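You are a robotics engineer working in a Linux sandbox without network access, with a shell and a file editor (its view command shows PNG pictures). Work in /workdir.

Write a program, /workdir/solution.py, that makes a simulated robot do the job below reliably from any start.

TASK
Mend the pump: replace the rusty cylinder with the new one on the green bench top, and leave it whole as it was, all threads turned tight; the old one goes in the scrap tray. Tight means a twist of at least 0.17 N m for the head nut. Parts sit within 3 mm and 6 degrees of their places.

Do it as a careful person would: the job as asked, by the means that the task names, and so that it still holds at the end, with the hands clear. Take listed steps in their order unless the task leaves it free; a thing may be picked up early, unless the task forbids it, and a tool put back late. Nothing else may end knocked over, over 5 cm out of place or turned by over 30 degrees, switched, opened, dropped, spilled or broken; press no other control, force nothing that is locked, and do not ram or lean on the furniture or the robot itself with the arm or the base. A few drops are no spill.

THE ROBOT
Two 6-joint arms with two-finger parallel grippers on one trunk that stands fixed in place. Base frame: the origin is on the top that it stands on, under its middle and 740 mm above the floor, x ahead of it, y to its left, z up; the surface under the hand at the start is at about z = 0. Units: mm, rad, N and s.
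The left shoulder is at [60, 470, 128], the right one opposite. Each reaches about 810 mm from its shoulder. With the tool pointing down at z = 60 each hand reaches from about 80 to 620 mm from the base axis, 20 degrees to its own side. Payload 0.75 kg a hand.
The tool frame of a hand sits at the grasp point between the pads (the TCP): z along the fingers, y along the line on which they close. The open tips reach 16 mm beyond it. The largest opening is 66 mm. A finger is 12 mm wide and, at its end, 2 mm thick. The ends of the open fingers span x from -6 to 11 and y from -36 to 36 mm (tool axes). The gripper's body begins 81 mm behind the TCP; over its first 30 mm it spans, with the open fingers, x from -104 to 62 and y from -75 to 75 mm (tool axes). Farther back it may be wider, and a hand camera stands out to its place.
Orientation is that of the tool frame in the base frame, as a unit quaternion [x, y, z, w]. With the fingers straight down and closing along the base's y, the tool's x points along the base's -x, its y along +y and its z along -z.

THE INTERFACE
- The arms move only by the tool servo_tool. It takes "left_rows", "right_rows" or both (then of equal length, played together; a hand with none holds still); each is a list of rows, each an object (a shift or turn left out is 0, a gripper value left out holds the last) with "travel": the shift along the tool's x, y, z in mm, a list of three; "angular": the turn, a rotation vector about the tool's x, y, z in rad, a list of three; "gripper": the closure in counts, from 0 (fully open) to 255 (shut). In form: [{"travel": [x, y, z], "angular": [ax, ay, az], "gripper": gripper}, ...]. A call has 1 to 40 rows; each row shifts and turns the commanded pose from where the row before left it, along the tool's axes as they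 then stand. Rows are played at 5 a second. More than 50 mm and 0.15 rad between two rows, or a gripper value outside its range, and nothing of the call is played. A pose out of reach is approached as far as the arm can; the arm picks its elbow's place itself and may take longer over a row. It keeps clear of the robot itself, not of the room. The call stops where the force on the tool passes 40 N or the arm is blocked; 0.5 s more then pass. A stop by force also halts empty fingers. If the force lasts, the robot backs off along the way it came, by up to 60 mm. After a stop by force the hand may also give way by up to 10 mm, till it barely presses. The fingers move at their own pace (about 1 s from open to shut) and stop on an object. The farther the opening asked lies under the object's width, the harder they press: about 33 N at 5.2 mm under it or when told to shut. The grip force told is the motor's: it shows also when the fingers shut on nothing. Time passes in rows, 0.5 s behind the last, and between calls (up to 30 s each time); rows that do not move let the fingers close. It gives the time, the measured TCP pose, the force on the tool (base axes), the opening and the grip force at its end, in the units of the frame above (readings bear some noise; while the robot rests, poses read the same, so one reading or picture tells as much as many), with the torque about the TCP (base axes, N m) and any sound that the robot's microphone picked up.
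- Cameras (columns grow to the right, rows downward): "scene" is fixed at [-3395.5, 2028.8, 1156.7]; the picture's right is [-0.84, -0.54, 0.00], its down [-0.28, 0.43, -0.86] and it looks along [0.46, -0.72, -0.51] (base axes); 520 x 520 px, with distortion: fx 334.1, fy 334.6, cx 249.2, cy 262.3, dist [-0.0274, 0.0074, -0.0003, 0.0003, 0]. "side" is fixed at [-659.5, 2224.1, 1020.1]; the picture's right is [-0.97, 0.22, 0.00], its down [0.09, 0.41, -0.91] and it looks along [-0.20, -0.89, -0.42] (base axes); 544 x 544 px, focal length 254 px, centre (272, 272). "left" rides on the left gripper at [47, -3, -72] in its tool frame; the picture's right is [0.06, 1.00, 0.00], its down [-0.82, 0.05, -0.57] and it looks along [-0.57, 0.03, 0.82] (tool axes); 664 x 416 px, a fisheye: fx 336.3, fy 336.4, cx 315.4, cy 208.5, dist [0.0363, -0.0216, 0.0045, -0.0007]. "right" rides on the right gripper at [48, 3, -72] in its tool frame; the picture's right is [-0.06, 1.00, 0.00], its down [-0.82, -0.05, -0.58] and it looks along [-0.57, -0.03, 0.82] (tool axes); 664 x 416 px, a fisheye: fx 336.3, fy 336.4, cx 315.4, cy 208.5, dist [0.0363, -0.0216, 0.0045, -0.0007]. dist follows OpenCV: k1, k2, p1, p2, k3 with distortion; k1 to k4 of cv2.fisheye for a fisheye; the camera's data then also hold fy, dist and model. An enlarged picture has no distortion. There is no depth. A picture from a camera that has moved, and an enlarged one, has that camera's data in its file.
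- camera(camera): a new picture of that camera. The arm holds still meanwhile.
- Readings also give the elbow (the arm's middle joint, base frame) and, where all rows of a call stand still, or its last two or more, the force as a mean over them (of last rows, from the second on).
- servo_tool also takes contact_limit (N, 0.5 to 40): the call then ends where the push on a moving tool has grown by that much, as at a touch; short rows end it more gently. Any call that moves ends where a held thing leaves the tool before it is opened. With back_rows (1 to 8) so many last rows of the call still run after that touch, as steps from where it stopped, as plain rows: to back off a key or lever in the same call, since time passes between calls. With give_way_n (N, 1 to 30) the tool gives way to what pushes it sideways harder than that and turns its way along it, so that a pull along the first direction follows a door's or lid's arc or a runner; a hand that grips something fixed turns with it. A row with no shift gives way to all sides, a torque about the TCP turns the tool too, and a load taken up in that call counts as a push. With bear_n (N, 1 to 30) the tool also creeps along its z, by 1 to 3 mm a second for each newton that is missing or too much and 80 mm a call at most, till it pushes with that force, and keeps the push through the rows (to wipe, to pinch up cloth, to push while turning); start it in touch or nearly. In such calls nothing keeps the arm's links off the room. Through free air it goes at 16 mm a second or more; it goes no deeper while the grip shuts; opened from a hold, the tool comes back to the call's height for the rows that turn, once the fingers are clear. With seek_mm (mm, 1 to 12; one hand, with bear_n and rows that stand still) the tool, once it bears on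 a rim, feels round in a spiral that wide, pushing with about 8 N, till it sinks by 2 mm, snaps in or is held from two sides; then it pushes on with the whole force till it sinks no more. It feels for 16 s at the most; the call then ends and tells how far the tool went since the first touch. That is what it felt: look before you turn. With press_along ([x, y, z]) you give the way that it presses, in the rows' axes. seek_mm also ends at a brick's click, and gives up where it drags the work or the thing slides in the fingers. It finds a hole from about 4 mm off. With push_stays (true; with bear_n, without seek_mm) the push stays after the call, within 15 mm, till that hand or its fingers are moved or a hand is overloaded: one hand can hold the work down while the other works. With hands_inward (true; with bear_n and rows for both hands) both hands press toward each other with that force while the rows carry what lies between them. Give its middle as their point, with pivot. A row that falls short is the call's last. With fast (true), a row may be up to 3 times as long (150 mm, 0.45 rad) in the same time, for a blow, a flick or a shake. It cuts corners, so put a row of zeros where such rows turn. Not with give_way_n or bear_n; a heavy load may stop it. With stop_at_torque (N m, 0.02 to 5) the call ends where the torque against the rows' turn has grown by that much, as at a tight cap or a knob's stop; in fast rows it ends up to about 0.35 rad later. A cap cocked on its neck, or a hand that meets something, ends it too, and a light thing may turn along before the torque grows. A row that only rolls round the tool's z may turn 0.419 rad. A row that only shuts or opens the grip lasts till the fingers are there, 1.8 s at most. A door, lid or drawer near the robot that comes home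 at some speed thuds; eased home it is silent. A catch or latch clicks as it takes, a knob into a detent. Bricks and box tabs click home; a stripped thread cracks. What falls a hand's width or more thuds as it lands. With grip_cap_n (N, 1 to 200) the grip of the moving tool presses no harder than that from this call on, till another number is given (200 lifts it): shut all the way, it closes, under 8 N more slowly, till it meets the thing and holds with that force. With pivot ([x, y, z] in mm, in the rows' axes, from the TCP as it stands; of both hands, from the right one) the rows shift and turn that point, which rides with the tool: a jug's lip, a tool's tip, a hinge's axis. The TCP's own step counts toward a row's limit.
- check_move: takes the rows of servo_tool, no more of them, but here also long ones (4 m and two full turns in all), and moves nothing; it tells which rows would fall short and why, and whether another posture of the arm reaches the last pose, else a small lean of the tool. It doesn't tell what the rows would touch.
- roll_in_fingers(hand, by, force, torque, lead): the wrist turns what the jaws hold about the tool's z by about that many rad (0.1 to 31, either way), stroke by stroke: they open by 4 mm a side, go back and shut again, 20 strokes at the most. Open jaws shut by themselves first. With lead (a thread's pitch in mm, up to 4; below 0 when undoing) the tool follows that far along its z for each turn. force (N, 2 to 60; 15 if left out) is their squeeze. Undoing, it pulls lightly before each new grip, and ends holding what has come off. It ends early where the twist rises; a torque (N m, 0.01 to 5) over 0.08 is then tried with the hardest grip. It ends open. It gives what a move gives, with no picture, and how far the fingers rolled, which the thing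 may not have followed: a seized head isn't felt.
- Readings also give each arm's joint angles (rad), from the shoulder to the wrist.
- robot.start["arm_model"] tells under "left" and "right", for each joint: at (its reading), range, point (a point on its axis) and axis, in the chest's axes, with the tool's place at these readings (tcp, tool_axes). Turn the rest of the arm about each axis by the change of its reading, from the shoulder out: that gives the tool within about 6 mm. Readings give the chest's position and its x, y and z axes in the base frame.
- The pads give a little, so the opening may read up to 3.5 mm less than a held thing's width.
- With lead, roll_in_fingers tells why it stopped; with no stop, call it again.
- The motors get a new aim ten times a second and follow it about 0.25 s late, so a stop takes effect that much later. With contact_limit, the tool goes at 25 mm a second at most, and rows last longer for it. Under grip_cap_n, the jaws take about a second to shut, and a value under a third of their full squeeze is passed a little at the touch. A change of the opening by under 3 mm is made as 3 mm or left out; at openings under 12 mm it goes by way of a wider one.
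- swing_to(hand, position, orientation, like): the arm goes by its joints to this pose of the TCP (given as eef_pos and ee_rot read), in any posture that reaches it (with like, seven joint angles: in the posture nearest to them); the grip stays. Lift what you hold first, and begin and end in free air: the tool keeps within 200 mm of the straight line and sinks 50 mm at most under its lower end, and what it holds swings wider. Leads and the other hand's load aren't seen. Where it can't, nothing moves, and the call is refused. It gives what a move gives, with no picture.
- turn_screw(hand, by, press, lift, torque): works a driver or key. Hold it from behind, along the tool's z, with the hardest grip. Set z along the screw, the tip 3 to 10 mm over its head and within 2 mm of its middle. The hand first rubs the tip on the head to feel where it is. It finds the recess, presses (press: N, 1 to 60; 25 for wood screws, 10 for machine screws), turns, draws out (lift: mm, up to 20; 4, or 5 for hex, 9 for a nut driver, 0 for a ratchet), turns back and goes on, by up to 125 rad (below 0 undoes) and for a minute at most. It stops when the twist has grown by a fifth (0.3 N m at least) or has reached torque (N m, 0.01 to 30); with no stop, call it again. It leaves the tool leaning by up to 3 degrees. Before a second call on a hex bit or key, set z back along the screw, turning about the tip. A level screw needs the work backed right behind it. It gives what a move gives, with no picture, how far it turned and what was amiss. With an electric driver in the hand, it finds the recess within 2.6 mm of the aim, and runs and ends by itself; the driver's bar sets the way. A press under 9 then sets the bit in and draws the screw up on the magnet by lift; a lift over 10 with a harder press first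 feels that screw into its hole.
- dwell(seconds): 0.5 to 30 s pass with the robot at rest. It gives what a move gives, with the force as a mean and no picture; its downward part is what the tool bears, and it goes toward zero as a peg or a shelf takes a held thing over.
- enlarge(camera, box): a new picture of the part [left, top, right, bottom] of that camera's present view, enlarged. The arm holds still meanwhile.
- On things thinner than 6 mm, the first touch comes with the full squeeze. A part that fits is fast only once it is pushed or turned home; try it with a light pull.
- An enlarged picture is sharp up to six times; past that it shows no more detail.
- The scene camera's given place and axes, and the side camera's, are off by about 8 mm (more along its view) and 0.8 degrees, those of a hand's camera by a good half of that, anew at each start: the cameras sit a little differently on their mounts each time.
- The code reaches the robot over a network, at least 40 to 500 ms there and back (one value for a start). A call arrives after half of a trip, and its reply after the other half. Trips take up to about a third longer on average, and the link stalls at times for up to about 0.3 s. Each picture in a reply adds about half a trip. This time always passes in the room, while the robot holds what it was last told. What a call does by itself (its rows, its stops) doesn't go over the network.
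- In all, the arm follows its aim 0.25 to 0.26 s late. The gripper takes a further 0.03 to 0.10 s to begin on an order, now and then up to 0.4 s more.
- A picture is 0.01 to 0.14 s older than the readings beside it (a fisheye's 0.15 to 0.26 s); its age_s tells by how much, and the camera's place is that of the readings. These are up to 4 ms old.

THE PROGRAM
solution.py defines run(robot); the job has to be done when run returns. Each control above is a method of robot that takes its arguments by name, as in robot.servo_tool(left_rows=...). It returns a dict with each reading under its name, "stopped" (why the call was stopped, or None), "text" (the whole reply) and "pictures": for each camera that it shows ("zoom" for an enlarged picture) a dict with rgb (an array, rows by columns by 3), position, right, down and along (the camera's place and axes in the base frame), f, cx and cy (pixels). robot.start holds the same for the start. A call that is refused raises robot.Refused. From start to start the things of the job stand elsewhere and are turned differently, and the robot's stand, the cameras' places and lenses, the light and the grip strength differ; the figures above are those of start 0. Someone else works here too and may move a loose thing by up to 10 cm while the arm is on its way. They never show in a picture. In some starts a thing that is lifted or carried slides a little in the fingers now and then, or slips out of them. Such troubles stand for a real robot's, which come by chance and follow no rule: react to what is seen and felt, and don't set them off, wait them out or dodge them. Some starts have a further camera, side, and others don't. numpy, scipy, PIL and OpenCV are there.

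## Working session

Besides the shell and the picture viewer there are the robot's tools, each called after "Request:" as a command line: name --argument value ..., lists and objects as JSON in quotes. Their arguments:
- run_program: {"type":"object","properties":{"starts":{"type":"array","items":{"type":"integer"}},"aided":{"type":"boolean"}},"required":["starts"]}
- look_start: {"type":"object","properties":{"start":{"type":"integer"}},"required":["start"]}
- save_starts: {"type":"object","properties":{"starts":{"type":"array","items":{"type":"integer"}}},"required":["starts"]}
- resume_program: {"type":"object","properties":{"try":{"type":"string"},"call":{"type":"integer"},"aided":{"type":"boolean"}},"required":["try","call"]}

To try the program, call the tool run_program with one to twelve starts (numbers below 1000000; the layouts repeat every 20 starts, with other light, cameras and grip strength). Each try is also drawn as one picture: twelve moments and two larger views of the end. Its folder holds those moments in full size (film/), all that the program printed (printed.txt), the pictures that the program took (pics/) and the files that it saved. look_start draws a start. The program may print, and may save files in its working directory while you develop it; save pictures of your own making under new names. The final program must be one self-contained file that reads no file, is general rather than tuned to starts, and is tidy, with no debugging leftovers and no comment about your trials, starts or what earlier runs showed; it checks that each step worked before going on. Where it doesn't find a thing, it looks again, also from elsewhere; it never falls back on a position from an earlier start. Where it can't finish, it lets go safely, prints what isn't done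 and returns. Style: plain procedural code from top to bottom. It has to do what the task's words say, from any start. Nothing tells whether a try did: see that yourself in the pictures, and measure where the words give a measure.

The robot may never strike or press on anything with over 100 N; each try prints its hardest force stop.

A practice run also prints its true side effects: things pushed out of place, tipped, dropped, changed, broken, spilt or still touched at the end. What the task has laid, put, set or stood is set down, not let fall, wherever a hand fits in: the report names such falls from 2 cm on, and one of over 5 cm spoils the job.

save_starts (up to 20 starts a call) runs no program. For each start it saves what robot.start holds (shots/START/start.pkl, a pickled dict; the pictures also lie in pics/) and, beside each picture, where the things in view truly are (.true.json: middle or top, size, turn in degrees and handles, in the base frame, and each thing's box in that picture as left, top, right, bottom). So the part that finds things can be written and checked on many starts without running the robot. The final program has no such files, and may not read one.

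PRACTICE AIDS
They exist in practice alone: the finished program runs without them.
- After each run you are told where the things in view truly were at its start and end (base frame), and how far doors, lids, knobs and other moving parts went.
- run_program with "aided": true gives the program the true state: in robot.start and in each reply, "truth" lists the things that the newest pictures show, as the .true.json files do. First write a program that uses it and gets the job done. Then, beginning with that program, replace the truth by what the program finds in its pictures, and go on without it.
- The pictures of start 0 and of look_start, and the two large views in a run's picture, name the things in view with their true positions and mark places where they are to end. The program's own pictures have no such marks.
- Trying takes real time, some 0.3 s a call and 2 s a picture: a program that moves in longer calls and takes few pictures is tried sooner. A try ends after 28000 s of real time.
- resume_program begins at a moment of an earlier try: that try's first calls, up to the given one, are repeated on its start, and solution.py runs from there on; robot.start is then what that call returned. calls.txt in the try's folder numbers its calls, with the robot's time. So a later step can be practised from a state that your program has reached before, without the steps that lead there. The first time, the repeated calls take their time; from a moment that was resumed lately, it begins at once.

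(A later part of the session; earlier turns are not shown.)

```bash
cd /workdir && cat src/g_handle.py
```

```text
# ---------------------------------------------------------------- handling parts

PAD_X = 3.5


def pinch(shape, lean=0):
    """The tool's usual pose on a part, in the part's axes; a nut lies on the axis of the wrist."""
    return hand_at((0, 0, shape["pinch"]), 0, lean) @ pose_of((0 if shape["kind"] == "nut" else -PAD_X, 0, -TIP))


def ajar(width):
    return min(width + 14, 66)


def backed(tool, distance):
    return tool @ pose_of((0, 0, -distance))


def retreat(arm, tool, distance):
    """A pose backed along the tool, but raised instead as far as that would lead into the wall or the unknown."""
    poses = np.array([shifted(backed(tool, distance - rise), z=rise) for rise in np.linspace(0, distance, 9)])
    balls = balls_of(arm)
    free = (free_at(arm, carry(poses, balls[:, :3])) - balls[:, 3]).min(1)
    return [*poses[free > min(free[-1], 0)], poses[-1]][0]


def with_load(arm, pose):
    return pose @ inv(arm["grip"])


def unsettle(arm):
    arm["aim doubt"] = np.maximum(arm["aim doubt"], 0.008)


def approach(arm, shape, hold):
    """The way from where the hand is to a hold on a part."""
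    tool = shape["pose"] @ hold
    return [*route(arm, tool_pose(arm), retreat(arm, tool, 80), hand_balls(66)), tool]


def close_in(arm, shape, hold, width):
    """Bring the open fingers round a part, looking on the way whether it is still there."""
    stand_by(arm["other"])
    for distance, pace in ((80, 35), (28, 14)):
        travel(arm, retreat(arm, shape["pose"] @ hold, distance), pace, ajar(width))
        look(arm) if shape["state"] == "fixed" else confirm(arm, shape)
    target = shape["pose"] @ hold
    move(arm, backed(target, 24), backed(target, 4), pace=8)
    settle(arm, backed(target, 4))
    move(arm, target, pace=3, free=target[2, 3] > 50)
    say("close in", shape["kind"], mm(gap(target, tool_pose(arm))))  # DEV


def grab(arm, shape, hold, width):
    """Shut the fingers on a part, and see that they stop at its width."""
    set_fingers(arm, 0)
    say("grab", shape["kind"], arm["opening"])  # DEV
    if abs(arm["opening"] - width) > (1.3 if shape["kind"] == "gasket" else 2.8):
        set_fingers(arm, ajar(width))
        lose(shape)
        raise Setback(f"the {shape['kind']} is not gripped")
    grip = inv(tool_pose(arm)) @ shape["pose"]
    grip[1, 3] -= (grip @ hold @ (PAD_X, 0, TIP, 1))[1]
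    arm["load"], arm["grip"], arm["held at"], shape["state"] = shape, grip, arm["opening"], "held"
    unsettle(arm)


def lift_off(arm):
    """Raise the held part straight up until it is clear of the studs or the bench."""
    tool, bottom = tool_pose(arm), lowest(arm["load"], tool_pose(arm) @ arm["grip"])
    move(arm, shifted(tool, z=6), pace=2.5)
    if bottom > CYLINDER_Z - 10:
        move(arm, shifted(tool, z=max(STUD_TOP + 12 - bottom, 12)), pace=6)
    else:
        rise = 26 if room_for(arm, balls_of(arm), [shifted(tool, z=26)])[0] > 3 else 6
        above = shifted(tool, z=rise)
        move(arm, above, retreat(arm, above, 30 - rise + 100 * (1 + tool[2, 2])), pace=6)
    check_grip(arm)


def pick_up(arm, shape, hold, width=None):
    close_in(arm, shape, hold, width or shape["width"])
    grab(arm, shape, hold, width or shape["width"])
    lift_off(arm)


def press_to(arm, pose, beyond, pace=2.5):
    """Lower the load to a pose and aim a little beyond; gives by how much it stays short."""
    target = with_load(arm, pose)
    move(arm, shifted(target, z=-beyond), pace=pace, free=False)
    say("   press", mm(gap(target, tool_pose(arm))), slack(arm))  # DEV
    return (tool_pose(arm) @ arm["grip"])[2, 3] - pose[2, 3]


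def tips_clear(arm, pose):
    """A pose for the load, raised by as much as the fingers would reach below the load."""
    tips = headroom(hand_balls(arm["opening"]), with_load(arm, pose))
    return shifted(pose, z=max(lowest(arm["load"], pose) - tips, 0))


def let_go(arm):
    """Stop pressing and open the fingers."""
    move(arm, tool_pose(arm), free=False)
    load, arm["load"] = arm["load"], None
    load["pose"], load["state"] = tool_pose(arm) @ arm["grip"], "loose"
    set_fingers(arm, arm["opening"] + 16)
    unsettle(arm)


def draw_back(arm, distance=70):
    move(arm, backed(tool_pose(arm), 30), backed(tool_pose(arm), distance), pace=12)


def free_places(arm, shape, hold, lying=np.eye(4), user=None):
    """Poses on the bench for a part that is to lie so, the best first: near, with room, and in the user's reach."""
    lying = shifted(lying, *-middle_of(shape, lying)[:2], -lowest(shape, lying))
    radius = norm(carry(lying, shape["corners"])[:, :2], axis=1).max()
    places = arm["bench"]["places"]
    distance, room = from_shoulder(user or arm, places), room_at(arm, places + (0, 0, 5)) - radius
    forearm = places - outwards(user or arm, places) * np.linspace(0.15, 1 - 170 / distance, 10)[..., None]
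    good = (np.abs(distance - 390) < 170) & (room > 6) & (free_at(arm, forearm).min(0) > 30)
    places, room, distance = places[good], room[good], distance[good]
    start = shape["pose"] @ hold
    below = np.min([gap_to(other, np.linspace(start[:3, 3] * (1, 1, 0), places, 6) + (0, 0, 3)).min(0)
                    for other in present(arm["scene"], shape, arm["scene"]["body"])], 0)
    costs = norm((places - start[:3, 3])[:, :2], axis=1) + 0.7 * (radius + 15 - below).clip(0)
    costs += (arm["bench"]["edge"] + 170 - places[:, 0]).clip(0) + 2 * (distance - 480).clip(0)
    for other in arm["scene"].values():
        if other["state"] == "lost" and "trail" in other:
            costs += 4 * (radius + 100 - norm(places[:, None] - other["trail"], axis=2).min(1)).clip(0)
    options = []
    for turn in ROUND[::2]:
        poses = np.tile(turn @ lying, (len(places), 1, 1))
        poses[:, :3, 3] += places
        spare = spare_reach(arm, shifted(poses @ hold, z=50))
        least = np.min([room, spare, room_for(arm, hand_balls(66), poses @ hold, shape)], 0)
        swing = abs(heading(arm, poses[0] @ hold) - heading(arm, start)) if len(poses) else 0
        options += zip((costs + 0.4 * (35 - least).clip(0) ** 2 + 15 * swing)[least > 6], poses[least > 6])
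    return [pose for _, pose in sorted(options, key=lambda option: option[0])]


def deliverable(arm, shape, hold, pose):
    """Whether the hand can carry a part from where it is to a pose."""
    start, end = backed(shape["pose"] @ hold, 30), pose @ hold
    if joints_for(arm, end, arm["zero"]) is None or room_for(arm, hand_balls(66), [backed(end, 70)], shape) < 0:
        return False
    way = route(arm, start, shifted(end, z=35), balls_with(shape, inv(hold), 66), shape)
    return reachable(arm, [*route(arm, tool_pose(arm), start, hand_balls(66)), *way, end, backed(end, 70), end])


def first_deliverable(arm, shape, hold, poses):
    thinned = poses[:12] + poses[12:120:3] + poses[120::30]
    return next((pose for pose in thinned if deliverable(arm, shape, hold, pose)), None)


def set_down(arm, pose):
    """Lower the held part from above a pose until it rests there, and leave it."""
    load = arm["load"]
    check_grip(arm)
    release = tips_clear(arm, pose)
    move(arm, with_load(arm, shifted(release, z=7)), pace=6)
    for depth in (2, 5, 8, 12):
        if press_to(arm, release, depth) + depth > 1.5:
            break
    let_go(arm)
    load["pose"] = shifted(load["pose"], z=pose[2, 3] - release[2, 3])
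    draw_back(arm)
    if load["tumbled"]:
        come_to_rest(load, np.pi if load["kind"] == "pipe" and lowest(load) > CYLINDER_Z else 0.3)
    confirm(arm, load)


def bring_over(arm, pose, height=35):
    travel(arm, with_load(arm, shifted(pose, z=height)), pace=25)


def put_on(arm, seat, entry, beyond=3, watch=None):
    """Lower the held part onto its seat; its origin is at the height entry when it meets what guides it.

    It passes the threads of the studs in short steps, and where it catches it is lifted and aimed a little aside.
    """
    load = arm["load"]
    for x, y in ((0, 0), (0, 0), (0.8, 0), (0, 0.8), (-0.8, 0), (0, -0.8)):
        above = shifted(seat, x, y, entry - seat[2, 3])
        for height in (20, 5):
            move(arm, with_load(arm, shifted(above, z=height)), pace=6)
            check_grip(arm, watch and watch())
        settle(arm, with_load(arm, shifted(above, z=4)), 0.4)
        say("  above", mm(gap(with_load(arm, shifted(above, z=4)), tool_pose(arm))))  # DEV
        press_to(arm, shifted(above, z=-4), 1, pace=1.5)
        check_grip(arm, watch and watch())
        entered = load["pose"][2, 3] < entry - 1.5 and tilt_of(load["pose"]) < 0.04
        depths = (10, 16) if load["kind"] in ("plate", "gasket", "cover") else ()
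        if entered and all(press_to(arm, shifted(above, z=-depth), 1) < 3.5 for depth in depths):
            home = tips_clear(arm, shifted(seat, x, y))
            if any(press_to(arm, home, push, pace=3) < 2.5 for push in (beyond, beyond + 5)):
                return
        move(arm, shifted(tool_pose(arm), z=max(entry + 8 - (tool_pose(arm) @ arm["grip"])[2, 3], 5)), pace=5)
    raise Setback(f"the {load['kind']} does not go on")


def leave_seated(arm):
    """Let go of a part on its seat, and look that it stays there."""
    load = arm["load"]
    let_go(arm)
    draw_back(arm)
    load["pose"] = upright(load["seat"][:3, 3], yaw_of(load["pose"]))
    confirm(arm, load)
    truth(LAST[0], load)  # DEV
    if not seated(load):
        raise Setback(f"the {load['kind']} does not sit right")


def face(arm, shape):
    """Of an upright part's like poses take one in which the hand gets at it; gives whether there is one."""
    poses, hold, balls = shape["pose"] @ shape["twins"], pinch(shape), hand_balls(ajar(shape["width"]))
    rooms = np.min([room_for(arm, balls, backed(poses @ hold, distance), shape) for distance in (0, 25, 50)], 0)
    for index in np.argsort(-4 * shape["twins"][:, 0, 0] - rooms.clip(max=12)):
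        if not shape["tumbled"] and rooms[index] > 2:
            if reachable(arm, approach(arm, {**shape, "pose": poses[index]}, hold)):
                shape["pose"] = poses[index]
                return True
    return False


# ---------------------------------------------------------------- parts that lie badly

LEANS = span(np.pi, np.pi / 24)[1:]


def holds_on(arm, shape):
    """The holds on a part that leave the hand room, in its axes: tool poses, widths, and what speaks against each."""
    spins = shape["twins"]
    if shape["kind"] == "pipe":
        spins = np.array([pose_of(turn=(spin, 0, 0)) @ turn for spin in LEANS[::2] for turn in TWOFOLD])
    lines = [(spin, shape["width"], 0) for spin in spins]
    if "thickness" in shape:
        lines += [(pose_of(turn=(side * np.pi / 2, 0, 0)), shape["thickness"], 10) for side in (-1, 1)]
    if "ends" in shape:
        at, width = shape["ends"]
        lines += [(turn @ upright((at, 0, 0), side * np.pi / 2), width, 8) for turn in TWOFOLD for side in (-1, 1)]
    steps = grid(span(shape["corners"][:, 0].max() // 40 * 30, 30), 0, (-1, 2, 5, 8, 12), 0, LEANS, 0)
    ways = np.array([hand_at((x, 0, 0), 0, lean) @ pose_of((-PAD_X, 0, depth - TIP))
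                     for x, _, depth, _, lean, _ in steps])
    alone, found = {**shape, "pose": np.eye(4)}, []
    for turn, width, dislike in lines:
        holds, balls = shifted(turn @ ways, z=shape["middle"]), hand_balls(ajar(width))
        tools = shape["pose"] @ holds
        good = (tools[:, 2, 2] < -0.45) & (np.abs(tools[:, 2, 1]) < 0.72) & (headroom(balls, tools) > -1)
        good[good] = gap_to(alone, carry(holds[good], hand_balls(width + 5)[:, :3])).min(1, initial=9) > 0
        if good.any():
            tools = tools[good]
            room = np.min([room_for(arm, balls, backed(tools, distance), shape) for distance in (0, 25, 50)], 0)
            costs = dislike + 0.2 * np.abs(steps[good, 0]) - 0.8 * steps[good, 2] - room.clip(max=12)
            costs += 15 * np.abs(tools[:, 2, 1]) + 20 * (1 + tools[:, 2, 2])
            found += [(hold, width, cost) for hold, cost in zip(holds[good][room > 1], costs[room > 1])]
    return found


def set_right(arms, shape, up, places):
    """Take a part however it lies and set it down, with its axis up as near to plumb as a hand can turn it.

    The function places gives the poses to choose from for an arm, a hold and a way to lie. Gives whether it was done.
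    """
    for arm in arms:
        stand_by(arm)
    found = holds_on(arms[0], shape)
    if not found:
        return False
    holds, widths, costs = map(np.array, zip(*found))
    tools = np.array([pose_of(turn=(roll, 0, 0)) @ hand_at((0, 0, 0), 0, lean)
                      for roll in (0, -0.75, 0.75) for lean in LEANS[(LEANS > -0.8) & (LEANS < 1.6)]])
    lying = tools @ inv(holds)[:, None]
    plumb = lying[..., 2, :3] @ up
    either = "reversible" in shape or not up[2]
    room = np.array([headroom(hand_balls(ajar(width)), tools) - lowest(shape, poses)
                     for width, poses in zip(widths, lying)])
    costs = costs[:, None] + 70 * np.arccos((np.abs(plumb) if either else plumb).clip(-1, 1))
    costs += 40 * np.abs(tools[:, 2, 1]) + 20 * (1 + tools[:, 2, 2]) - room.clip(max=4) + DICE.uniform(0, 3, room.shape)
    gets_at, failed = {}, np.zeros((2, *room.shape))
    for hold, tool in np.argwhere(room > -0.5)[np.argsort(costs[room > -0.5])]:
        for index, arm in enumerate(arms):
            if failed[index, :, tool].sum() > 1 or failed[index, hold].sum() > 3 or failed.sum() > 40 or arm["load"]:
                continue
            if (index, hold) not in gets_at:
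                gets_at[index, hold] = (joints_for(arm, shape["pose"] @ holds[hold], arm["zero"]) is not None
                                        and reachable(arm, approach(arm, shape, holds[hold])))
            if gets_at[index, hold]:
                place = first_deliverable(arm, shape, holds[hold], places(arm, holds[hold], lying[hold, tool]))
                failed[index, hold, tool] = 1
                if place is not None:
                    say("set right", shape["kind"], arm["name"], "width", widths[hold], "pick", np.degrees(tilt_of(shape["pose"] @ holds[hold])).round() - 180, "set", np.degrees(tilt_of(tools[tool])).round() - 180, "tilt", np.degrees(tilt_of(shape["pose"])).round(), "to", np.degrees(tilt_of(place)).round(), place[:3, 3].round(), "fails", failed.sum() - 1)  # DEV
                    pick_up(arm, shape, holds[hold], widths[hold])
                    if shape["tumbled"] and place[2, 3] < CYLINDER_Z:
                        place = place @ holds[hold] @ arm["grip"]
                        place = shifted(place, z=-lowest(shape, place))
                    bring_over(arm, place)
                    set_down(arm, place)
                    stand_by(arm)
                    return True
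    return False


def frame_of(shape):
    """Points on all edges of a thing."""
    return outline({**shape, "tumbled": True}, np.array([0, 0, 1e4]))[:, :3]


def ways_out(arm, shape):
    """Ways and lengths by which a part is free to slide to where a hand gets at it, the most open place first."""
    steps, options = np.arange(0, 81, 4), []
    for way in ROUND[::2, :3, 0]:
        room = room_at(arm, frame_of(shape) + steps[:, None, None] * way).min(1)
        free = steps[np.logical_and.accumulate(room > min(room[0], 2) - 1)][-1]
        for length in (free, free / 2) if free > 10 else ():
            moved = {**shape, "pose": shifted(shape["pose"], *way * length)}
            in_reach = any(220 < from_shoulder(either, middle_of(moved)) < 560 for either in (arm, arm["other"]))
            options.append((in_reach * len(holds_on(arm, moved)) / (length + 200), way, length))
    return [option[1:] for option in sorted(options, key=lambda option: -option[0]) if option[0] > 0]


def push_strokes(arm, shape, way, length):
    """First and last poses of strokes in which the fingertips push a part that far, the best first."""
    tip, balls, options = np.r_[middle_of(shape)[:2], max(lowest(shape), 0) + 3], hand_balls(6), []
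    for lean in (0, 0.35, -0.35, 0.7, -0.7):
        for tool in ROUND[::2] @ hand_at((0, 0, 0), 0, lean) @ pose_of((-PAD_X, 0, -TIP)):
            poses = np.array([shifted(tool, *tip + way * step) for step in range(-150, 0, 2)])
            touch = (gap_to(shape, carry(poses, balls[:, :3])).min(1) < 0.5).argmax()
            stroke = np.linspace(shifted(poses[touch], *-7 * way), shifted(poses[touch], *length * way), 8)
            room = room_for(arm, balls, [*stroke, *shifted(stroke[::7], z=25), *shifted(stroke[::7], z=50)]).min()
            if touch and room > 2 and headroom(balls, stroke[0]) > 0:
                options.append((min(room, 15) - 20 * (1 + tool[2, 2]), stroke[::7]))
    return [stroke for _, stroke in sorted(options, key=lambda option: -option[0])]


def push_out(arms, shape):
    """Push a part along the bench into the open; gives whether it was done."""
    shape["state"] = "lost"
    for way, length in ways_out(arms[0], shape):
        for start, end in push_strokes(arms[0], shape, way, length)[:12]:
            above = shifted(start, z=50)
            for arm in arms:
                if joints_for(arm, start, arm["zero"]) is not None and reachable(
                        arm, [*route(arm, tool_pose(arm), above, hand_balls(66)), start, end]):
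                    say("push", shape["kind"], arm["name"], way, length, start[:3, 3], np.degrees(tilt_of(start)) - 180, np.degrees(yaw_of(start)))  # DEV
                    travel(arm, above, 35, 66)
                    look(arm)
                    set_fingers(arm, 6)
                    move(arm, shifted(start, z=6), pace=8)
                    move(arm, start, end, pace=4, free=False)
                    say("  pushed", mm(gap(end, tool_pose(arm))), slack(arm))  # DEV
                    move(arm, shifted(end, *-5 * way), shifted(end, *(0, 0, 50) - 5 * way), pace=8)
                    shape["pose"] = shifted(shape["pose"], *length * way)
                    return True
    return False


def rearrange(user, shape):
    """Let either hand bring a part to a free place on the bench, and as near to upright as it can, for the user."""
    up = np.eye(3)[1 if shape["kind"] == "pipe" else 2]
    for next_user in (user, None) if shape["tumbled"] else (user,):
        if set_right((user, user["other"]), shape, up,
                     lambda arm, hold, lying: free_places(arm, shape, hold, lying, next_user)):
            return
    pushed = lowest(shape) < 12 and push_out((user, user["other"]), shape)
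    lose(shape)
    raise Setback(f"the {shape['kind']} " + ("had to be pushed out" if pushed else "lies where no hand gets at it"))


def uncover(arm, shape):
    """Put aside what has fallen on a part or into the tray, the topmost first."""
    parts = [other for other in present(arm["scene"], shape) if "width" in other and other["state"] == "loose"]
    for other in sorted(parts, key=lambda other: -middle_of(other)[2]):
        touches = min(gap_to(shape, frame_of(other) - (0, 0, depth)).min() for depth in (0, 2, 4)) < -1
        if touches and (shape["kind"] == "tray" or middle_of(other)[2] > middle_of(shape)[2] + 2):
            uncover(arm, other)
            rearrange(arm, other)


def make_ready(arm, shape):
    """See that a hand can take a part by its usual hold."""
    for _ in range(4):
        if shape["state"] == "fixed" or shape.get("screwed"):
            return
        uncover(arm, shape)
        if face(arm, shape):
            return
        rearrange(arm, shape)
    raise Setback(f"the {shape['kind']} does not come to lie right")
```

```bash
cd /workdir && cat src/f_tfind.py src/e_look.py
```

```text
# ---------------------------------------------------------------- finding things

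DIRECTIONS = Rotation.create_group("I").apply([[0.3, 0.1, 0.95]] * 60)


def outline_table(shape):
    """Points on a thing's outline as it shows from each direction, in an order that spreads the first few as well."""
    shape, table = {**shape, "pose": pose_of((0, 0, -shape["middle"])), "tumbled": True}, []
    for eye in 300 * DIRECTIONS:
        edges = outline(shape, eye)
        edges = edges[~hidden(edges[:, :3], eye, [shape])]
        table.append(edges[(np.arange(60) * 0.618 % 1 * len(edges)).astype(int)])
    return np.array(table, np.float32)


def edge_maps(picture, reach, warm):
    """For each of eight directions, how clearly such an edge lies within reach of a pixel, over what is usual there."""
    if picture.get("maps for") != (reach, warm):
        doubled, maps = edge_directions(picture, 0.3), []
        if warm:
            red, green, blue = np.moveaxis(cv2.blur(picture["rgb"], (3, 3)).astype(float), -1, 0)
            reddish = (blue < 0.5 * red - 8) & (red > 0.9 * green)
            doubled = doubled * cv2.dilate(reddish.astype(float), np.ones((7, 7)))[..., None]
        clear = norm(doubled, axis=2) + 1e-6
        for angle in np.arange(8) * np.pi / 4:
            match = clear * ((doubled @ (np.cos(angle), np.sin(angle))) / clear).clip(0) ** 3
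            match = cv2.GaussianBlur(cv2.dilate(match, np.ones((reach, reach))), (0, 0), 0.4 * reach)
            maps.append(np.rint(120 * (match - cv2.blur(match, (31, 31))) * picture["open"]).astype(np.int8))
        picture["maps"], picture["maps for"] = np.array(maps), (reach, warm)
    return picture["maps"]


def evidence(pictures, shape, poses, count, reach):
    """How well the pictures bear out each of many poses of a thing's middle."""
    total = []
    for part in np.array_split(poses, 1 + len(poses) * count // 100000):
        total.append(np.zeros(len(part)))
        for picture in pictures:
            view = (inv(picture["eye"]) @ part).astype(np.float32)
            towards = np.einsum("nji,nj->ni", view[:, :3, :3], -view[:, :3, 3])
            edges = shape["table"][(towards @ DIRECTIONS.T).argmax(1), :count]
            pixels, along = edge_pixels(picture, carry(view, edges[..., :3]), edges[..., 3:] @ view[:, :3, :3].mT)
            seen = in_view(picture, pixels)
            column, row = np.moveaxis(np.rint(pixels * seen[..., None]).astype(int), -1, 0)
            direction = np.rint(np.arctan2(along[..., 1], along[..., 0]) * 8 / np.pi).astype(int) % 8
            total[-1] += (edge_maps(picture, reach, "warm" in shape)[direction, row, column] * seen).mean(1)
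    return np.concatenate(total)


def jolted(poses, shift, turn):
    """Poses moved at random, each about its own origin."""
    new = poses.copy()
    new[:, :3, :3] = Rotation.from_rotvec(DICE.normal(0, 1, (len(poses), 3)) * turn).as_matrix() @ poses[:, :3, :3]
    new[:, :3, 3] += DICE.normal(0, 1, (len(poses), 3)) * shift
    return new


def ledges(shape):
    """Points on the upper sides of a thing."""
    corners = carry(shape["pose"], shape["corners"])
    points = grid(*map(np.arange, corners.min(0), corners.max(0) + 1, (CELL, CELL, 3)), 0, 0, 0)[:, :3]
    return points[(gap_to(shape, points) < 1) & (gap_to(shape, points + (0, 0, 3)) >= 1)]


def resting_poses(scene, shape, point, spread):
    """Random poses of a thing's middle in which it lies near a point, on the bench or on the known things."""
    count = int(20000 + 1200 * spread)
    feet = np.vstack([CELLS.reshape(-1, 3), *map(ledges, present(scene, shape))])
    odds = (1 + (norm((feet - point)[:, :2], axis=1) / spread) ** 2) ** -3
    feet = DICE.choice(feet, count, p=odds / odds.sum())
    poses = np.array([pose_of(turn=(roll, 0, 0)) for roll in (0, 0, np.pi / 2, np.pi)])[DICE.integers(4, size=count)]
    poses = jolted(jolted(poses, 0, DICE.choice([0, 0.25], (count, 1))), (2, 2, 0), (0, 0, 9))
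    corners = shape["corners"][ConvexHull(shape["corners"]).vertices] - (0, 0, shape["middle"])
    depth = -(poses[:, 2, :3] @ corners.T).min(1) * np.where(feet[:, 2] > 30, DICE.uniform(0.1, 1.2, count), 1)
    poses[:, :3, 3] += feet + np.outer(depth, (0, 0, 1))
    return poses


def poses_about(shape, pose, shift, turn, count=2000):
    """Random poses of a thing's middle round a pose of the thing."""
    return jolted(np.tile(pose @ pose_of((0, 0, shape["middle"])), (count, 1, 1)), shift, turn)


def vacant(scene, shape, poses):
    """Whether a thing's middle can have these poses, for all that is known of the other things."""
    cores, taken = carry(poses, shape["core"][None] - (0, 0, shape["middle"]))[:, 0], []
    for other in present(scene, shape):
        taken.append(gap_to(other, cores) < -1.5)
        if other["kind"] == shape["kind"]:
            taken.append(norm(poses[:, :3, 3] - middle_of(other), axis=1) < 15)
    return ~np.any(taken, 0)


def distinct(poses, merits, count, apart):
    """The best poses, no two of them alike."""
    marks = np.c_[poses[:, :3, 3], apart * 1.5 * poses[:, :3, 2]]
    merits, chosen = merits.copy(), []
    while len(chosen) < count and merits.max() > -np.inf:
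        chosen.append(merits.argmax())
        merits[norm(marks - marks[chosen[-1]], axis=1) < apart] = -np.inf
    return poses[chosen]


def pick_out(pictures, scene, shape, poses):
    """Refine the likeliest of many poses of a lost thing's middle; gives the fits, the best first."""
    size = np.ptp(shape["corners"], axis=0).max()
    poses = poses[vacant(scene, shape, poses) & ((poses[:, 2, 2] > 0.98) | (shape["kind"] != "tray"))]
    shape = {**shape, "table": outline_table(shape), "tumbled": True}
    poses = poses[np.argsort(-evidence(pictures, shape, poses, 12, 7))[:len(poses) // 15]]
    poses = distinct(poses, evidence(pictures, shape, poses, 40, 7), 150, 6 + size / 12)
    for reach, keep in ((5, 40), (3, 8)):
        for shift in np.array([0.7, 0.5, 0.5, 0.3, 0.3, 0.2]) * reach:
            tries = np.vstack([poses, jolted(np.tile(poses, (30, 1, 1)), shift, 2.5 * shift / size)])
            merits = evidence(pictures, shape, tries, 60, reach).reshape(-1, len(poses))
            poses = tries[merits.argmax(0) * len(poses) + np.arange(len(poses))]
        poses = distinct(poses, merits.max(0), keep, 6 + size / 8)
    fits = []
    for pose in poses:
        shape["pose"] = pose @ pose_of((0, 0, -shape["middle"]))
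        found = fit(pictures, [shape], present(scene), pose, [3, 3, 3, *[8 / size] * 3])
        found["share"] += 0.1 * ("mirrors" in shape)
        found.update(pose=found["motion"] @ shape["pose"], merit=found["count"] * (found["share"] - 0.4))
        found["part"] = found["count"] / len(outline(shape, pictures[0]["eye"][:3, 3])) / len(pictures)
        if vacant(scene, shape, (found["motion"] @ pose)[None]) and lowest(shape, found["pose"]) > -9:
            fits.append(found)
    return sorted(fits, key=lambda found: -found["merit"])


def look_closely(arms, shape, pose, pictures):
    """Check from near by whether a lost thing lies about at a pose, and note how it lies."""
    scene, middle = arms[0]["scene"], middle_of(shape, pose)
    near = look_around(arms, middle, (230, 300), 3)
    poses = np.vstack([resting_poses(scene, shape, middle, 8), poses_about(shape, pose, 3, 0.08)])
    for found in pick_out(near if len(near) > 1 else near + pictures, scene, shape, poses)[:1]:
        say("closely", shape["kind"], len(near), f"{found['share']:.2f} {found['part']:.2f}", middle_of(shape, found["pose"]).round(), round(np.degrees(tilt_of(found["pose"]))))  # DEV
        truth(LAST[0], shape)  # DEV
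        on_bench = free_at(arms[0], middle_of(shape, found["pose"])) > 0
        stands = abs(found["pose"][2, 2]) > 0.98 and abs(lowest(shape, found["pose"])) < 9
        clear = found["share"] > (0.55 if on_bench and len(near) > 1 else 0.7) and found["part"] > 0.22
        if clear and (on_bench or stands):
            least_turned = min(found["pose"] @ shape["twins"], key=lambda pose: norm(gap(shape["pose"], pose)[3:]))
            shape.update(pose=least_turned, state="loose")
            come_to_rest(shape, 0.05 if shape.get("width", 0) > 50 else 0.11)
            trace("found", DEV["arm"], (near or pictures)[-1], "", [shape])  # DEV
    return shape["state"] == "loose"


def hunt(arms, shape, point):
    """Search the bench and the pump round a point for a lost thing; gives whether it is found."""
    scene, tried = arms[0]["scene"], []
    pictures = look_around(arms, point * (1, 1, 0.3), (400, 320), 4)
    perched = np.vstack([poses_about(shape, shape["seat"], (3, 3, 20), 0.1),
                         poses_about(shape, shape["seat"], (30, 25, 15), 0.4, 100000),
                         poses_about(shape, shifted(shape["pose"], z=-30), (15, 15, 30), 0.2, 10000)])
    guesses = [guess for poses in (resting_poses(scene, shape, point, 220), perched) if pictures
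               for guess in pick_out(pictures, scene, shape, poses)]
    for guess in sorted(guesses, key=lambda guess: -guess["merit"]):
        middle = middle_of(shape, guess["pose"])
        say("  guess", shape["kind"], len(pictures), f"{guess['share']:.2f} {guess['part']:.2f}", middle.round(), round(np.degrees(tilt_of(guess["pose"]))))  # DEV
        if len(tried) < 3 and guess["share"] > 0.5 and all(norm(middle - other) > 25 for other in tried):
            tried.append(middle)
            if look_closely(arms, shape, guess["pose"], pictures):
                return True
    return False


def hunt_everywhere(arms, shape):
    """Search all parts of the bench for a lost thing, the nearest first."""
    points = carry(from_base(arms[0], np.eye(4)), block((0, 290), (-270, 0, 270), [0]))
    for point in sorted(points, key=lambda point: norm(point - middle_of(shape))):
        if hunt(arms, shape, point):
            return
    raise Trouble(f"the {shape['kind']} is not found")


def see_standing(scene, pictures, shape):
    """Search pictures of the whole bench for a thing that stands upright on it; gives whether it is found."""
    places = CELLS[(np.abs(CELLS[..., 1]) < 520) & (gap_to(scene["body"], CELLS + (0, 0, 4)) > 20)]
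    places = np.repeat(places, 8 if len(shape["twins"]) < len(ROUND) else 1, 0)
    poses = np.tile(pose_of((0, 0, shape["middle"])), (len(places), 1, 1))
    poses[:, :3, 3] += places
    for found in pick_out(pictures, scene, shape, jolted(poses, 0, (0, 0, 9))):
        say("  standing", shape["kind"], f"{found['share']:.2f} {found['count']}", middle_of(shape, found["pose"]).round(), round(np.degrees(tilt_of(found["pose"]))))  # DEV
        shape["pose"] = found["pose"]
        come_to_rest(shape, 0.2)
        if agrees(found) and found["count"] > 100 and not shape["tumbled"] and abs(lowest(shape)) < 15:
            shape.update(state="loose", pose=shifted(shape["pose"], z=-lowest(shape)))
            return True
    return False


# ---------------------------------------------------------------- looking

HAND_DOUBT = np.array([1.2, 1.2, 1.2, 0.005, 0.005, 0.005])


def snapshot(arm):
    """A new picture, with the camera's pose as the readings give it and with what the hand holds."""
    picture = arm["robot"].camera(camera=arm["name"])["pictures"][arm["name"]]
    picture["open"] = open_pixels(picture, arm["opening"], arm["mount"])
    DEV["arm"] = arm  # DEV
    place_eye(arm, picture)
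    return picture


def place_eye(arm, picture):
    tool = tool_pose(arm)
    picture["eye"] = tool @ arm["mount"]
    picture["hand"] = [finger_shape(arm["opening"], tool)]
    if arm["load"]:
        arm["load"]["pose"] = tool @ arm["grip"]
        picture["hand"].append(arm["load"])


def find_mount(arm, picture):
    """Correct the camera's place on the hand by where it sees the open fingers."""
    picture = {**picture, "eye": arm["mount"], "hand": [], "open": np.ones(picture["rgb"].shape[:2])}
    fingers = finger_shape(arm["opening"], np.eye(4))
    steps = grid(span(10, 1), span(10, 1), span(10, 1), 0, 0, 0)
    found = search([picture], [fingers], [], arm["mount"], [5, 5, 5, 0.008, 0.008, 0.008], steps, blur=2)
    if found["share"] > 0.7:
        arm["mount"] = inv(found["motion"]) @ arm["mount"]
    return found["share"] > 0.7


def landmarks(scene):
    return [shape for shape in scene.values() if shape["state"] == "fixed"]


def look(arm, wide=False):
    """A new picture; where it shows enough of the pump, that tells the hand's true pose."""
    picture = snapshot(arm)
    marks, screens, eye = landmarks(arm["scene"]), present(arm["scene"]), picture["eye"]
    if wide:
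        steps = grid(0, 0, 0, span(0.1, 0.007), span(0.1, 0.007), span(0.075, 0.025))
        eye = inv(search([picture], marks, screens, eye, HAND_DOUBT * 10, steps, 5, 2)["motion"]) @ eye
    found = fit([{**picture, "eye": eye}], marks, screens, eye, HAND_DOUBT * (4 if wide else 1))
    if found["share"] < 0.7 and not wide:
        steps = grid(span(6, 2), span(6, 2), 0, span(0.03, 0.006), span(0.03, 0.006), 0)
        other = search([picture], marks, screens, eye, HAND_DOUBT * 2, steps)
        found = other if other["count"] > 1.15 * found["count"] else found
    before = tool_pose(arm)  # DEV
    if found["share"] > 0.6 and found["count"] > 50:
        calibrate(arm, inv(found["motion"]) @ eye @ inv(arm["mount"]))
        place_eye(arm, picture)
    trace("locate", arm, picture, f"{found['share']:.2f} {found['count']} {mm(gap(before, tool_pose(arm)))}")  # DEV
    return picture


def find_pump(arm, picture):
    """Search the whole picture for the pump and tie the arm's frame to it."""
    marks, above = landmarks(arm["scene"]), np.array([0, 0, 1e4])
    tops = np.vstack([outline(shape, above) for shape in marks])
    tops = tops[(tops[:, 2] > NUT_Z - 1) & ~hidden(tops[:, :3], above, marks)][::3]
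    steps = grid(span(140, 4) + 190, span(200, 4), 0, 0, 0, span(0.18, 0.06))
    tilts = grid(0, 0, span(12, 6), span(0.1, 0.02), span(0.1, 0.02), span(0.03, 0.03))
    head, tries = pose_of((0, arm["side"] * HEAD_Y, NUT_Z)), []
    for step in likely_steps(picture, tops, np.eye(4), steps, 6, 2.5):
        eye = inv(nudge(step)) @ picture["eye"]
        view = {**picture, "eye": eye, "hand": [finger_shape(arm["opening"], eye @ inv(arm["mount"]))]}
        view["eye"] = inv(search([view], marks, marks, head, HAND_DOUBT * 10, tilts, 3, 2.5)["motion"]) @ eye
        found = fit([view], marks, marks, head, HAND_DOUBT * 10)
        tries.append({**found, "eye": inv(found["motion"]) @ view["eye"]})
    best = max(tries, key=lambda found: found["count"])
    trace("find pump", arm, {**picture, "eye": best["eye"]}, f"{best['share']:.2f} {best['count']}")  # DEV
    if best["share"] < 0.6 or best["count"] < 150:
        return False
    calibrate(arm, best["eye"] @ inv(arm["mount"]))
    return True


def agrees(found, share=0.55):
    return found["share"] > share and found["count"] >= 20


def spot(pictures, scene, shape, share=0.55):
    """Fit a thing that lies near where it is thought to be, and keep its pose if the pictures bear it out."""
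    tilt = 0.004 if tilt_of(shape["pose"]) < 0.03 else 0.04
    found = search(pictures, [shape], present(scene), pose_of(shape["pose"][:3, 3]), [3, 3, 1.5, tilt, tilt, 0.03],
                   grid(span(6, 1), span(6, 1), 0, 0, 0, 0))
    before = shape["pose"]  # DEV
    if agrees(found, share):
        shape["pose"] = found["motion"] @ shape["pose"]
    trace("spot", DEV["arm"], pictures[-1], f"{found['share']:.2f} {found['count']} {shape['kind']} {mm(gap(before, shape['pose']))} at {shape['pose'][:3, 3].round(1)}")  # DEV
    return agrees(found, share)


def in_pocket(pictures, scene, valve, plate):
    """Whether pictures show the valve in the plate's pocket; where brass shows there, fewer edges will do."""
    if not pictures:
        return False
    seen, shoulder = {**valve, "pose": plate["pose"], "tumbled": True}, carry(plate["pose"], post(0, 0, 7, [17]))
    red, _, blue = np.vstack([colours(picture, shoulder) for picture in pictures]).T
    share = 0.42 if np.mean(blue < 0.5 * red) > 0.5 else 0.55
    return spot(pictures, scene, seen, share) and norm(gap(plate["pose"], seen["pose"])[:3]) < 2.5


def confirm(arm, shape):
    """Look whether a thing is where it is thought to be, and a plate still has its valve."""
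    pictures = [look(arm)]
    if not spot(pictures, arm["scene"], shape):
        lose(shape)
        raise Setback(f"the {shape['kind']} is not where it was")
    if shape["kind"] == "plate" and "bare" in shape and not in_pocket(pictures, arm["scene"], shape["rider"], shape):
        lose(shape)
        shape["state"] = "loose"
        raise Setback("the valve is not in its pocket")


def check_grip(arm, pictures=None):
    """Fit the held part in pictures of either hand, and note how it lies in the fingers."""
    pictures = pictures or [look(arm)]
    load, tool = arm["load"], tool_pose(arm)
    load["pose"] = tool @ arm["grip"]
    tips = tool @ pose_of((0, 0, TIP))
    doubt = [2, 0.7, 1.5, 0.06 if load["kind"] == "pipe" else 0.01, 0.015 if load["kind"] == "nut" else 0.04, 0.01]
    doubt = np.multiply(doubt, len(pictures))
    screens = [*present(arm["scene"]), finger_shape(arm["opening"], tool)]
    found = fit(pictures, [load], screens, tips, doubt)
    if found["share"] < 0.8:
        steps = grid(span(14, 1), 0, span(15, 1) + 5, 0, span(0.35, 0.05), 0)
        other = search(pictures, [load], screens, tips, doubt, steps, 5)
        found = other if other["count"] > 1.15 * found["count"] else found
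    before = arm["grip"]  # DEV
    if agrees(found):
        load["pose"] = found["motion"] @ load["pose"]
        arm["grip"] = inv(tool) @ load["pose"]
    trace("grip", DEV["arm"], pictures[-1], f"{found['share']:.2f} {found['count']} {load['kind']} {mm(gap(before, arm['grip']))} at {load['pose'][:3, 3].round(1)} {np.degrees(tilt_of(load['pose'])):.1f}", [load])  # DEV
    truth(pictures[-1], load)  # DEV
```

```bash
cd /workdir && cat src/a_geom.py src/b_shapes.py
```

```text
"""Replace the rusty cylinder of a twin-head compressor pump with the new one.

All places are in the pump's frame: the origin is on the bench under its middle, x runs along a head's studs, y from
head to head and z up. Units are mm, rad and N. The arms' readings are only rough, so the true pose of a hand comes
from fitting the edges of the pump's known shape to the pictures of that hand's camera.
"""
import cv2
import numpy as np
from scipy.optimize import least_squares
from scipy.spatial import ConvexHull
from scipy.spatial.transform import Rotation

inv = np.linalg.inv
norm = np.linalg.norm
DICE = np.random.default_rng(0)


class Trouble(Exception):
    """The job cannot go on."""


class Setback(Trouble):
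    """A step went wrong in a way that another attempt may mend."""


# ---------------------------------------------------------------- poses

def pose_of(place=(0, 0, 0), turn=(0, 0, 0)):
    pose = np.eye(4)
    pose[:3, :3] = cv2.Rodrigues(np.array(turn, float))[0]
    pose[:3, 3] = place
    return pose


def nudge(step):
    return pose_of(step[:3], step[3:])


def shifted(pose, x=0, y=0, z=0):
    return pose_of((x, y, z)) @ pose


def stepped(pose, step):
    """The pose shifted and turned about its own origin, in the outer axes."""
    new = pose_of(turn=step[3:]) @ pose
    new[:3, 3] = pose[:3, 3] + step[:3]
    return new


def gap(start, end):
    """The step that takes one pose to the other."""
    turn = Rotation.from_matrix(end[:3, :3] @ start[:3, :3].T).as_rotvec()
    return np.r_[end[:3, 3] - start[:3, 3], turn]


def carry(pose, points):
    """Points in the outer frame; a stack of poses gives a stack of points."""
    return points @ np.swapaxes(pose[..., :3, :3], -1, -2) + (pose[:, None, :3, 3] if pose.ndim > 2 else pose[:3, 3])


def yaw_of(pose):
    return np.arctan2(-pose[0, 1], pose[1, 1])


def tilt_of(pose):
    return np.arccos(np.clip(pose[2, 2], -1, 1))


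def upright(place, yaw=0):
    return pose_of(place, (0, 0, yaw))


def hand_at(place, yaw=0, lean=0):
    """A tool that points down, with its camera looking towards yaw; a lean raises the camera's view."""
    return upright(place, yaw) @ pose_of(turn=(0, np.pi - lean, 0))


def grid(*axes):
    """All steps made of the given values of x, y, z and the three turns."""
    return np.stack(np.meshgrid(*axes, indexing="ij"), -1).reshape(-1, 6).astype(float)


def span(half, step):
    return np.arange(-half, half + step / 2, step)


# ---------------------------------------------------------------- shapes
# A thing has edges (points with tangents), rods (round bars, seen by their outline) and convex solids; its sides and
# barrels are further edges and rods, which count only when it may have fallen over. Its state is "fixed" on the pump,
# "loose", "held", "lost", or "riding" on another part. Of a part are also known the width and the height at which the
# fingertips pinch it, and the turns that leave it looking the same (its twins). A "warm" thing is red, rusty or of
# brass or copper; one that "mirrors" the bench shows only a part of its outline.

HEAD_Y, STUD_X, STUD_TOP, PISTON_TOP = 95, 39, 194, 133
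CYLINDER_Z, PLATE_Z, GASKET_Z, NUT_Z, PORT_TOP, PIPE_Z = 100, 150, 158, 184, 189, 224
NUT_H, THREAD, PITCH, LEG = 20, 6.3, 1.0, 48
TIP = 16
FORM = ("edges", "rods", "sides", "barrels", "solids", "corners")
ROUND = np.array([upright((0, 0, 0), yaw) for yaw in np.arange(24) * np.pi / 12])
TWOFOLD = ROUND[::12]


def line(start, end, count):
    start, end = np.array(start, float), np.array(end, float)
    points = np.linspace(start, end, count + 2)[1:-1]
    return np.c_[points, np.tile((end - start) / norm(end - start), (count, 1))]


def ring(x, y, z, radius, count):
    angle = np.arange(count) * 2 * np.pi / count
    cos, sin = np.cos(angle), np.sin(angle)
    return np.c_[x + radius * cos, y + radius * sin, z + 0 * cos, -sin, cos, 0 * cos]


def oblong(x, y, z, spacing):
    corners = [(-x, -y, z), (x, -y, z), (x, y, z), (-x, y, z)]
    return [line(a, b, int(norm(np.subtract(a, b)) / spacing)) for a, b in zip(corners, corners[1:] + corners[:1])]


def block(xs, ys, zs):
    return np.array([(x, y, z) for x in xs for y in ys for z in zs])


def post(x, y, radius, zs):
    return np.vstack([ring(x, y, z, radius, 16)[:, :3] for z in zs])


def uprights(x, y, low, high, count):
    return [line((a, b, low), (a, b, high), count) for a in (-x, x) for b in (-y, y)]


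def holes(z):
    return [ring(x, 0, z, 3.95, 16) for x in (-STUD_X, STUD_X)]


def barrel(low, high, radius, count):
    return (0, 0, low), (0, 0, high), radius, count


def thing(kind, pose, edges, solids, rods=(), sides=(), barrels=(), **facts):
    planes = [np.unique(ConvexHull(points).equations.round(5), axis=0) for points in solids]
    return {"kind": kind, "pose": pose, "seat": pose, "state": "loose", "edges": np.vstack(edges), "rods": list(rods),
            "sides": list(sides), "barrels": list(barrels), "solids": planes, "tumbled": False,
            "corners": np.unique(np.vstack(solids), axis=0), "core": solids[0].mean(0), **facts}


def pump_body():
    edges = oblong(65.1, 170.1, 8, 6) + [ring(x, y, 8.5, 3.5, 8) for x in (-55, 55) for y in (-158, 158)]
    motor = post(0, 52, 45, (-160, 160))[:, [0, 2, 1]]
    solids = [block((-65, 65), (-170, 170), (0, 8)), motor, block((-50, -40), (-40, 40), (30, 72))]
    rods = []
    for y in (-HEAD_Y, HEAD_Y):
        edges += [ring(0, y, PISTON_TOP, 19.5, 28), ring(0, y, 128.2, 22, 28), ring(0, y, 133.3, 3.55, 12)]
        solids += [block((-48, 48), (y - 34, y + 34), (8, CYLINDER_Z)), post(0, y, 20, (116, 132))]
        for x in (-STUD_X, STUD_X):
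            edges.append(ring(x, y, STUD_TOP + 0.2, 2, 16))
            solids.append(post(x, y, 2.9, (CYLINDER_Z, STUD_TOP - 0.5)))
            rods.append(((x, y, CYLINDER_Z + 3), (x, y, STUD_TOP), 2.95, 18))
    return thing("body", np.eye(4), edges, solids, rods)


def cylinder_shape(pose):
    edges = [ring(0, 0, 50, 27.55, 48), ring(0, 0, 50, 23.95, 24), ring(0, 0, 48.5, 22.45, 48)]
    sides = [edge * (1, 1, -1, 1, 1, 1) + (0, 0, 50, 0, 0, 0) for edge in edges]
    profile = ((-0.2, 24.2), (-0.2, 27.5), (1.6, 22.6), (48.4, 22.6), (50.2, 24.2), (50.2, 27.5))
    wall = np.stack([ring(0, 0, z, radius, 12)[:, :3] for z, radius in profile], 1)
    solids = [np.vstack(pair) for pair in zip(wall, np.roll(wall, 1, 0))]
    return thing("cylinder", pose, edges, solids, sides=sides, barrels=[barrel(0, 50, 27.55, 12)],
                 width=54.6, pinch=30, middle=25, twins=ROUND, reversible=True)


def plate_shape(pose):
    sides = [*oblong(50, 27.95, 0, 4), *holes(0), *uprights(50, 27.95, 0, 8, 2),
             ring(0, 0, 8, 9.6, 36), ring(0, 0, 0, 5, 12)]
    return thing("plate", pose, oblong(50, 27.95, 8, 4) + holes(8), [block((-50, 50), (-28, 28), (0, 8))], sides=sides,
                 width=55.5, thickness=7, pinch=3, middle=4, twins=TWOFOLD)


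def valve_shape(pose):
    """The origin is that of the plate in whose pocket the valve sits."""
    edges = [ring(0, 0, 18.2, 3.95, 24)]
    sides = [ring(0, 0, 18, 7, 16), ring(0, 0, 16, 9, 24), ring(0, 0, 4.4, 8.6, 24)]
    solids = [np.vstack([post(0, 0, 8.8, (4, 16)), post(0, 0, 7, [18])])]
    return thing("valve", pose, edges, solids, sides=sides, barrels=[barrel(5, 16, 9, 5)],
                 width=17.5, thickness=13, pinch=9.5, middle=11, twins=ROUND, warm=True)


def gasket_shape(pose):
    edges = [*oblong(51.15, 29.2, 0, 6), *oblong(27, 21, 4, 4), *holes(4)]
    sides = [*oblong(51.15, 29.2, 4, 6), *oblong(27, 21, 0, 6), *holes(0)]
    solids = [block(xs, ys, (-0.5, 4)) for side in (-1, 1) for xs, ys in (
        ((-51.2, 51.2), (side * 21, side * 29.2)), ((side * 27, side * 51.2), (-29.2, 29.2)))]
    return thing("gasket", pose, edges, solids, sides=sides, warm=True, reversible=True,
                 width=57.9, thickness=3, ends=(39.1, 23.8), pinch=0, middle=2, twins=TWOFOLD)


def cover_shape(pose):
    """The origin is that of the gasket on which the cover sits."""
    edges = [ring(0, 0, 31.2, 9.6, 24)]
    for side in (-1, 1):
        edges += [line((side * 50, -28, 26), (side * 50, 28, 26), 16), ring(side * STUD_X, 0, 26, 4, 16)]
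        for a, b in ((-50, -22.6), (-12.6, 12.6), (22.6, 50)):
            edges.append(line((a, side * 27.95, 26), (b, side * 27.95, 26), 7))
        for x in (12.55, 15.65, 19.55, 22.65):
            edges.append(line((side * x, -28, 26), (side * x, 28, 26), 8))
    sides = [*oblong(50, 27.95, 4, 4), *oblong(24, 19.5, 4, 5), *holes(4), *uprights(50, 27.95, 4, 26, 5)]
    solids = [block((-50, 50), (-28, 28), (4, 26)), post(0, 0, 9.5, (15, 31))]
    return thing("cover", pose, edges, solids, sides=sides,
                 width=55.5, thickness=21.5, pinch=12, middle=15, twins=TWOFOLD)


def nut_shape(pose):
    edges = [ring(0, 0, NUT_H + 0.2, 11.55, 36), ring(0, 0, NUT_H + 0.2, 3.2, 20)]
    sides = [ring(0, 0, 9.8, 11.55, 36), ring(0, 0, 0, 7.5, 24), ring(0, 0, 0, 3.8, 14)]
    solids = [post(0, 0, 12.3, (10, NUT_H)), post(0, 0, 7.5, (0, 10))]
    return thing("nut", pose, edges, solids, sides=sides, barrels=[barrel(10, NUT_H, 12.2, 5), barrel(0, 10, 7.5, 5)],
                 width=22.6, pinch=5, middle=15, twins=ROUND, rough=0.4)


def pipe_shape(pose):
    """The origin is in the middle of the bar, which runs along x; the legs point down."""
    bend = 15
    rods = [((bend - HEAD_Y, 0, 0), (HEAD_Y - bend, 0, 0), 5, 36)]
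    edges, solids = [], [post(0, 0, 5.1, np.linspace(-88, 88, 9))[:, [2, 0, 1]]]
    for side in (-1, 1):
        arc = [(side * (HEAD_Y - bend + bend * np.sin(a)), 0, bend * (np.cos(a) - 1)) for a in np.arange(5) * np.pi / 8]
        rods += [(start, end, 5, 2) for start, end in zip(arc, arc[1:])]
        rods.append((arc[-1], (side * HEAD_Y, 0, -LEG), 5, 12))
        edges.append(ring(side * HEAD_Y, 0, -LEG, 5, 12))
        solids.append(post(side * HEAD_Y, 0, 5.1, (-LEG - 0.5, -8)))
    return thing("pipe", pose, edges, solids, rods, width=7.7, pinch=-10, middle=0, twins=TWOFOLD, warm=True)


def tray_shape(pose):
    solids = [block((-60, 60), (-50, 50), (0, 4))]
    for side in (-1, 1):
        solids += [block((side * 57, side * 60), (-50, 50), (0, 25)), block((-60, 60), (side * 47, side * 50), (0, 25))]
    edges = np.vstack([*oblong(59.9, 49.9, 24.9, 5), *oblong(56.9, 46.9, 24.9, 5), *oblong(59.9, 49.9, 0.5, 8)])
    straight = (np.abs(edges[:, :2]) < (52, 42)).any(1)
    return thing("tray", pose, [edges[straight]], solids, middle=12, twins=TWOFOLD, warm=True, rough=0.5)


def finger_shape(opening, pose):
    edges, solids = [], []
    for side in (-1, 1):
        flip = np.array([1, side, 1])
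        out = np.array([0, opening / 2, 0])
        for a, b, count in (((7, -0.1, TIP), (0.5, -0.1, TIP), 8), ((-1.17, -0.1, TIP), (-23.1, 6.07, -45), 30),
                            ((8.65, 2, TIP), (16, 17.53, -20), 16)):
            edges.append(line((a + out) * flip, (b + out) * flip, count))
        blade = [(9.7, -0.8, 17), (-2.2, -0.8, 17), (9.7, 3, 17), (-2.2, 3, 17),
                 (22.5, 5.4, -45), (-24.5, 5.4, -45), (22.5, 30, -45), (-24.5, 30, -45)]
        solids.append((blade + out) * flip)
        solids.append(block((-25, 33), (side * (opening / 2 + 4.5), side * (opening / 2 + 45)), (-80, -42)))
    return thing("fingers", pose, edges, solids)


def stack(base, rider):
    """Make one shape of a part and the one that rides on it; a grip on the lower one lifts both."""
    base["bare"], base["rider"], rider["state"] = {key: base[key] for key in FORM}, rider, "riding"
    for key in FORM:
        base[key] = base[key] + rider[key] if isinstance(base[key], list) else np.vstack([base[key], rider[key]])


def lose(shape):
    """Note that a thing is no longer where it was thought to be, nor its rider sure to be on it."""
    shape["state"] = "lost"
    if "bare" in shape:
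        shape.update(shape.pop("bare"))
        shape["rider"].update(state="lost", pose=shape["pose"])


def come_to_rest(shape, within):
    """Note whether a thing stands upright or has fallen over, and take the plainest of its like poses."""
    pose, down, is_round = shape["pose"], pose_of((0, 0, -shape["middle"])), len(shape["twins"]) == len(ROUND)
    if "reversible" in shape and pose[2, 2] < 0:
        pose = pose @ inv(down) @ pose_of(turn=(np.pi, 0, 0)) @ down
    shape["tumbled"] = tilt_of(pose) > within
    if not shape["tumbled"]:
        pose = upright(middle_of(shape, pose), 0 if is_round else np.arctan2(pose[1, 0], pose[0, 0])) @ down
        pose = shifted(pose, z=-lowest(shape, pose) * (abs(lowest(shape, pose)) < 3.5))
    elif is_round:
        pose = pose @ upright((0, 0, 0), np.arctan2(pose[2, 1], pose[2, 0]))
    shape["pose"] = pose


def whole_pump():
    scene = {"body": pump_body(), "pipe": pipe_shape(upright((0, 0, PIPE_Z), np.pi / 2))}
    for side in (-1, 1):
        for shape, x, z in ((cylinder_shape, 0, CYLINDER_Z), (plate_shape, 0, PLATE_Z), (valve_shape, 0, PLATE_Z),
                            (gasket_shape, 0, GASKET_Z), (cover_shape, 0, GASKET_Z)):
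            part = shape(upright((x, side * HEAD_Y, z)))
            scene[part["kind"], side] = part
        for end in (-1, 1):
            scene["nut", side, end] = {**nut_shape(upright((end * STUD_X, side * HEAD_Y, NUT_Z))), "screwed": True}
    for shape in scene.values():
        shape["state"] = "fixed"
    for side in (-1, 1):
        stack(scene["plate", side], scene["valve", side])
        stack(scene["gasket", side], scene["cover", side])
    return scene


def rusty_side(scene):
    return 1 if "warm" in scene["cylinder", 1] else -1


def present(scene, *but):
    """The things whose places are known."""
    return [shape for shape in scene.values()
            if shape["state"] in ("fixed", "loose") and not any(shape is other for other in but)]


def lowest(shape, pose=None):
    return carry(shape["pose"] if pose is None else pose, shape["corners"])[..., 2].min(-1)


def gap_to(shape, points):
    """About how far points lie outside a thing."""
    local = carry(inv(shape["pose"]), points)
    gaps = np.maximum(shape["corners"].min(0) - local, local - shape["corners"].max(0)).max(-1)
    near = gaps < 40
    gaps[near] = np.min([(local[near] @ planes[:, :3].T + planes[:, 3]).max(-1) for planes in shape["solids"]], 0)
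    return gaps


def middle_of(shape, pose=None):
    return carry(shape["pose"] if pose is None else pose, np.array([0, 0, shape["middle"]]))


def seated(shape):
    """Whether a part sits in its place on the pump; a cover that sits low has no gasket under it."""
    miss = shape["pose"][:3, 3] - shape["seat"][:3, 3]
    turned = abs(np.sin(yaw_of(shape["pose"]) - yaw_of(shape["seat"]))) > 0.07 and len(shape["twins"]) < len(ROUND)
    sunk = miss[2] < -1.8 and shape["kind"] in ("gasket", "cover")
    return shape["state"] != "lost" and norm(miss) < 3 and tilt_of(shape["pose"]) < 0.06 and not (turned or sunk)
```

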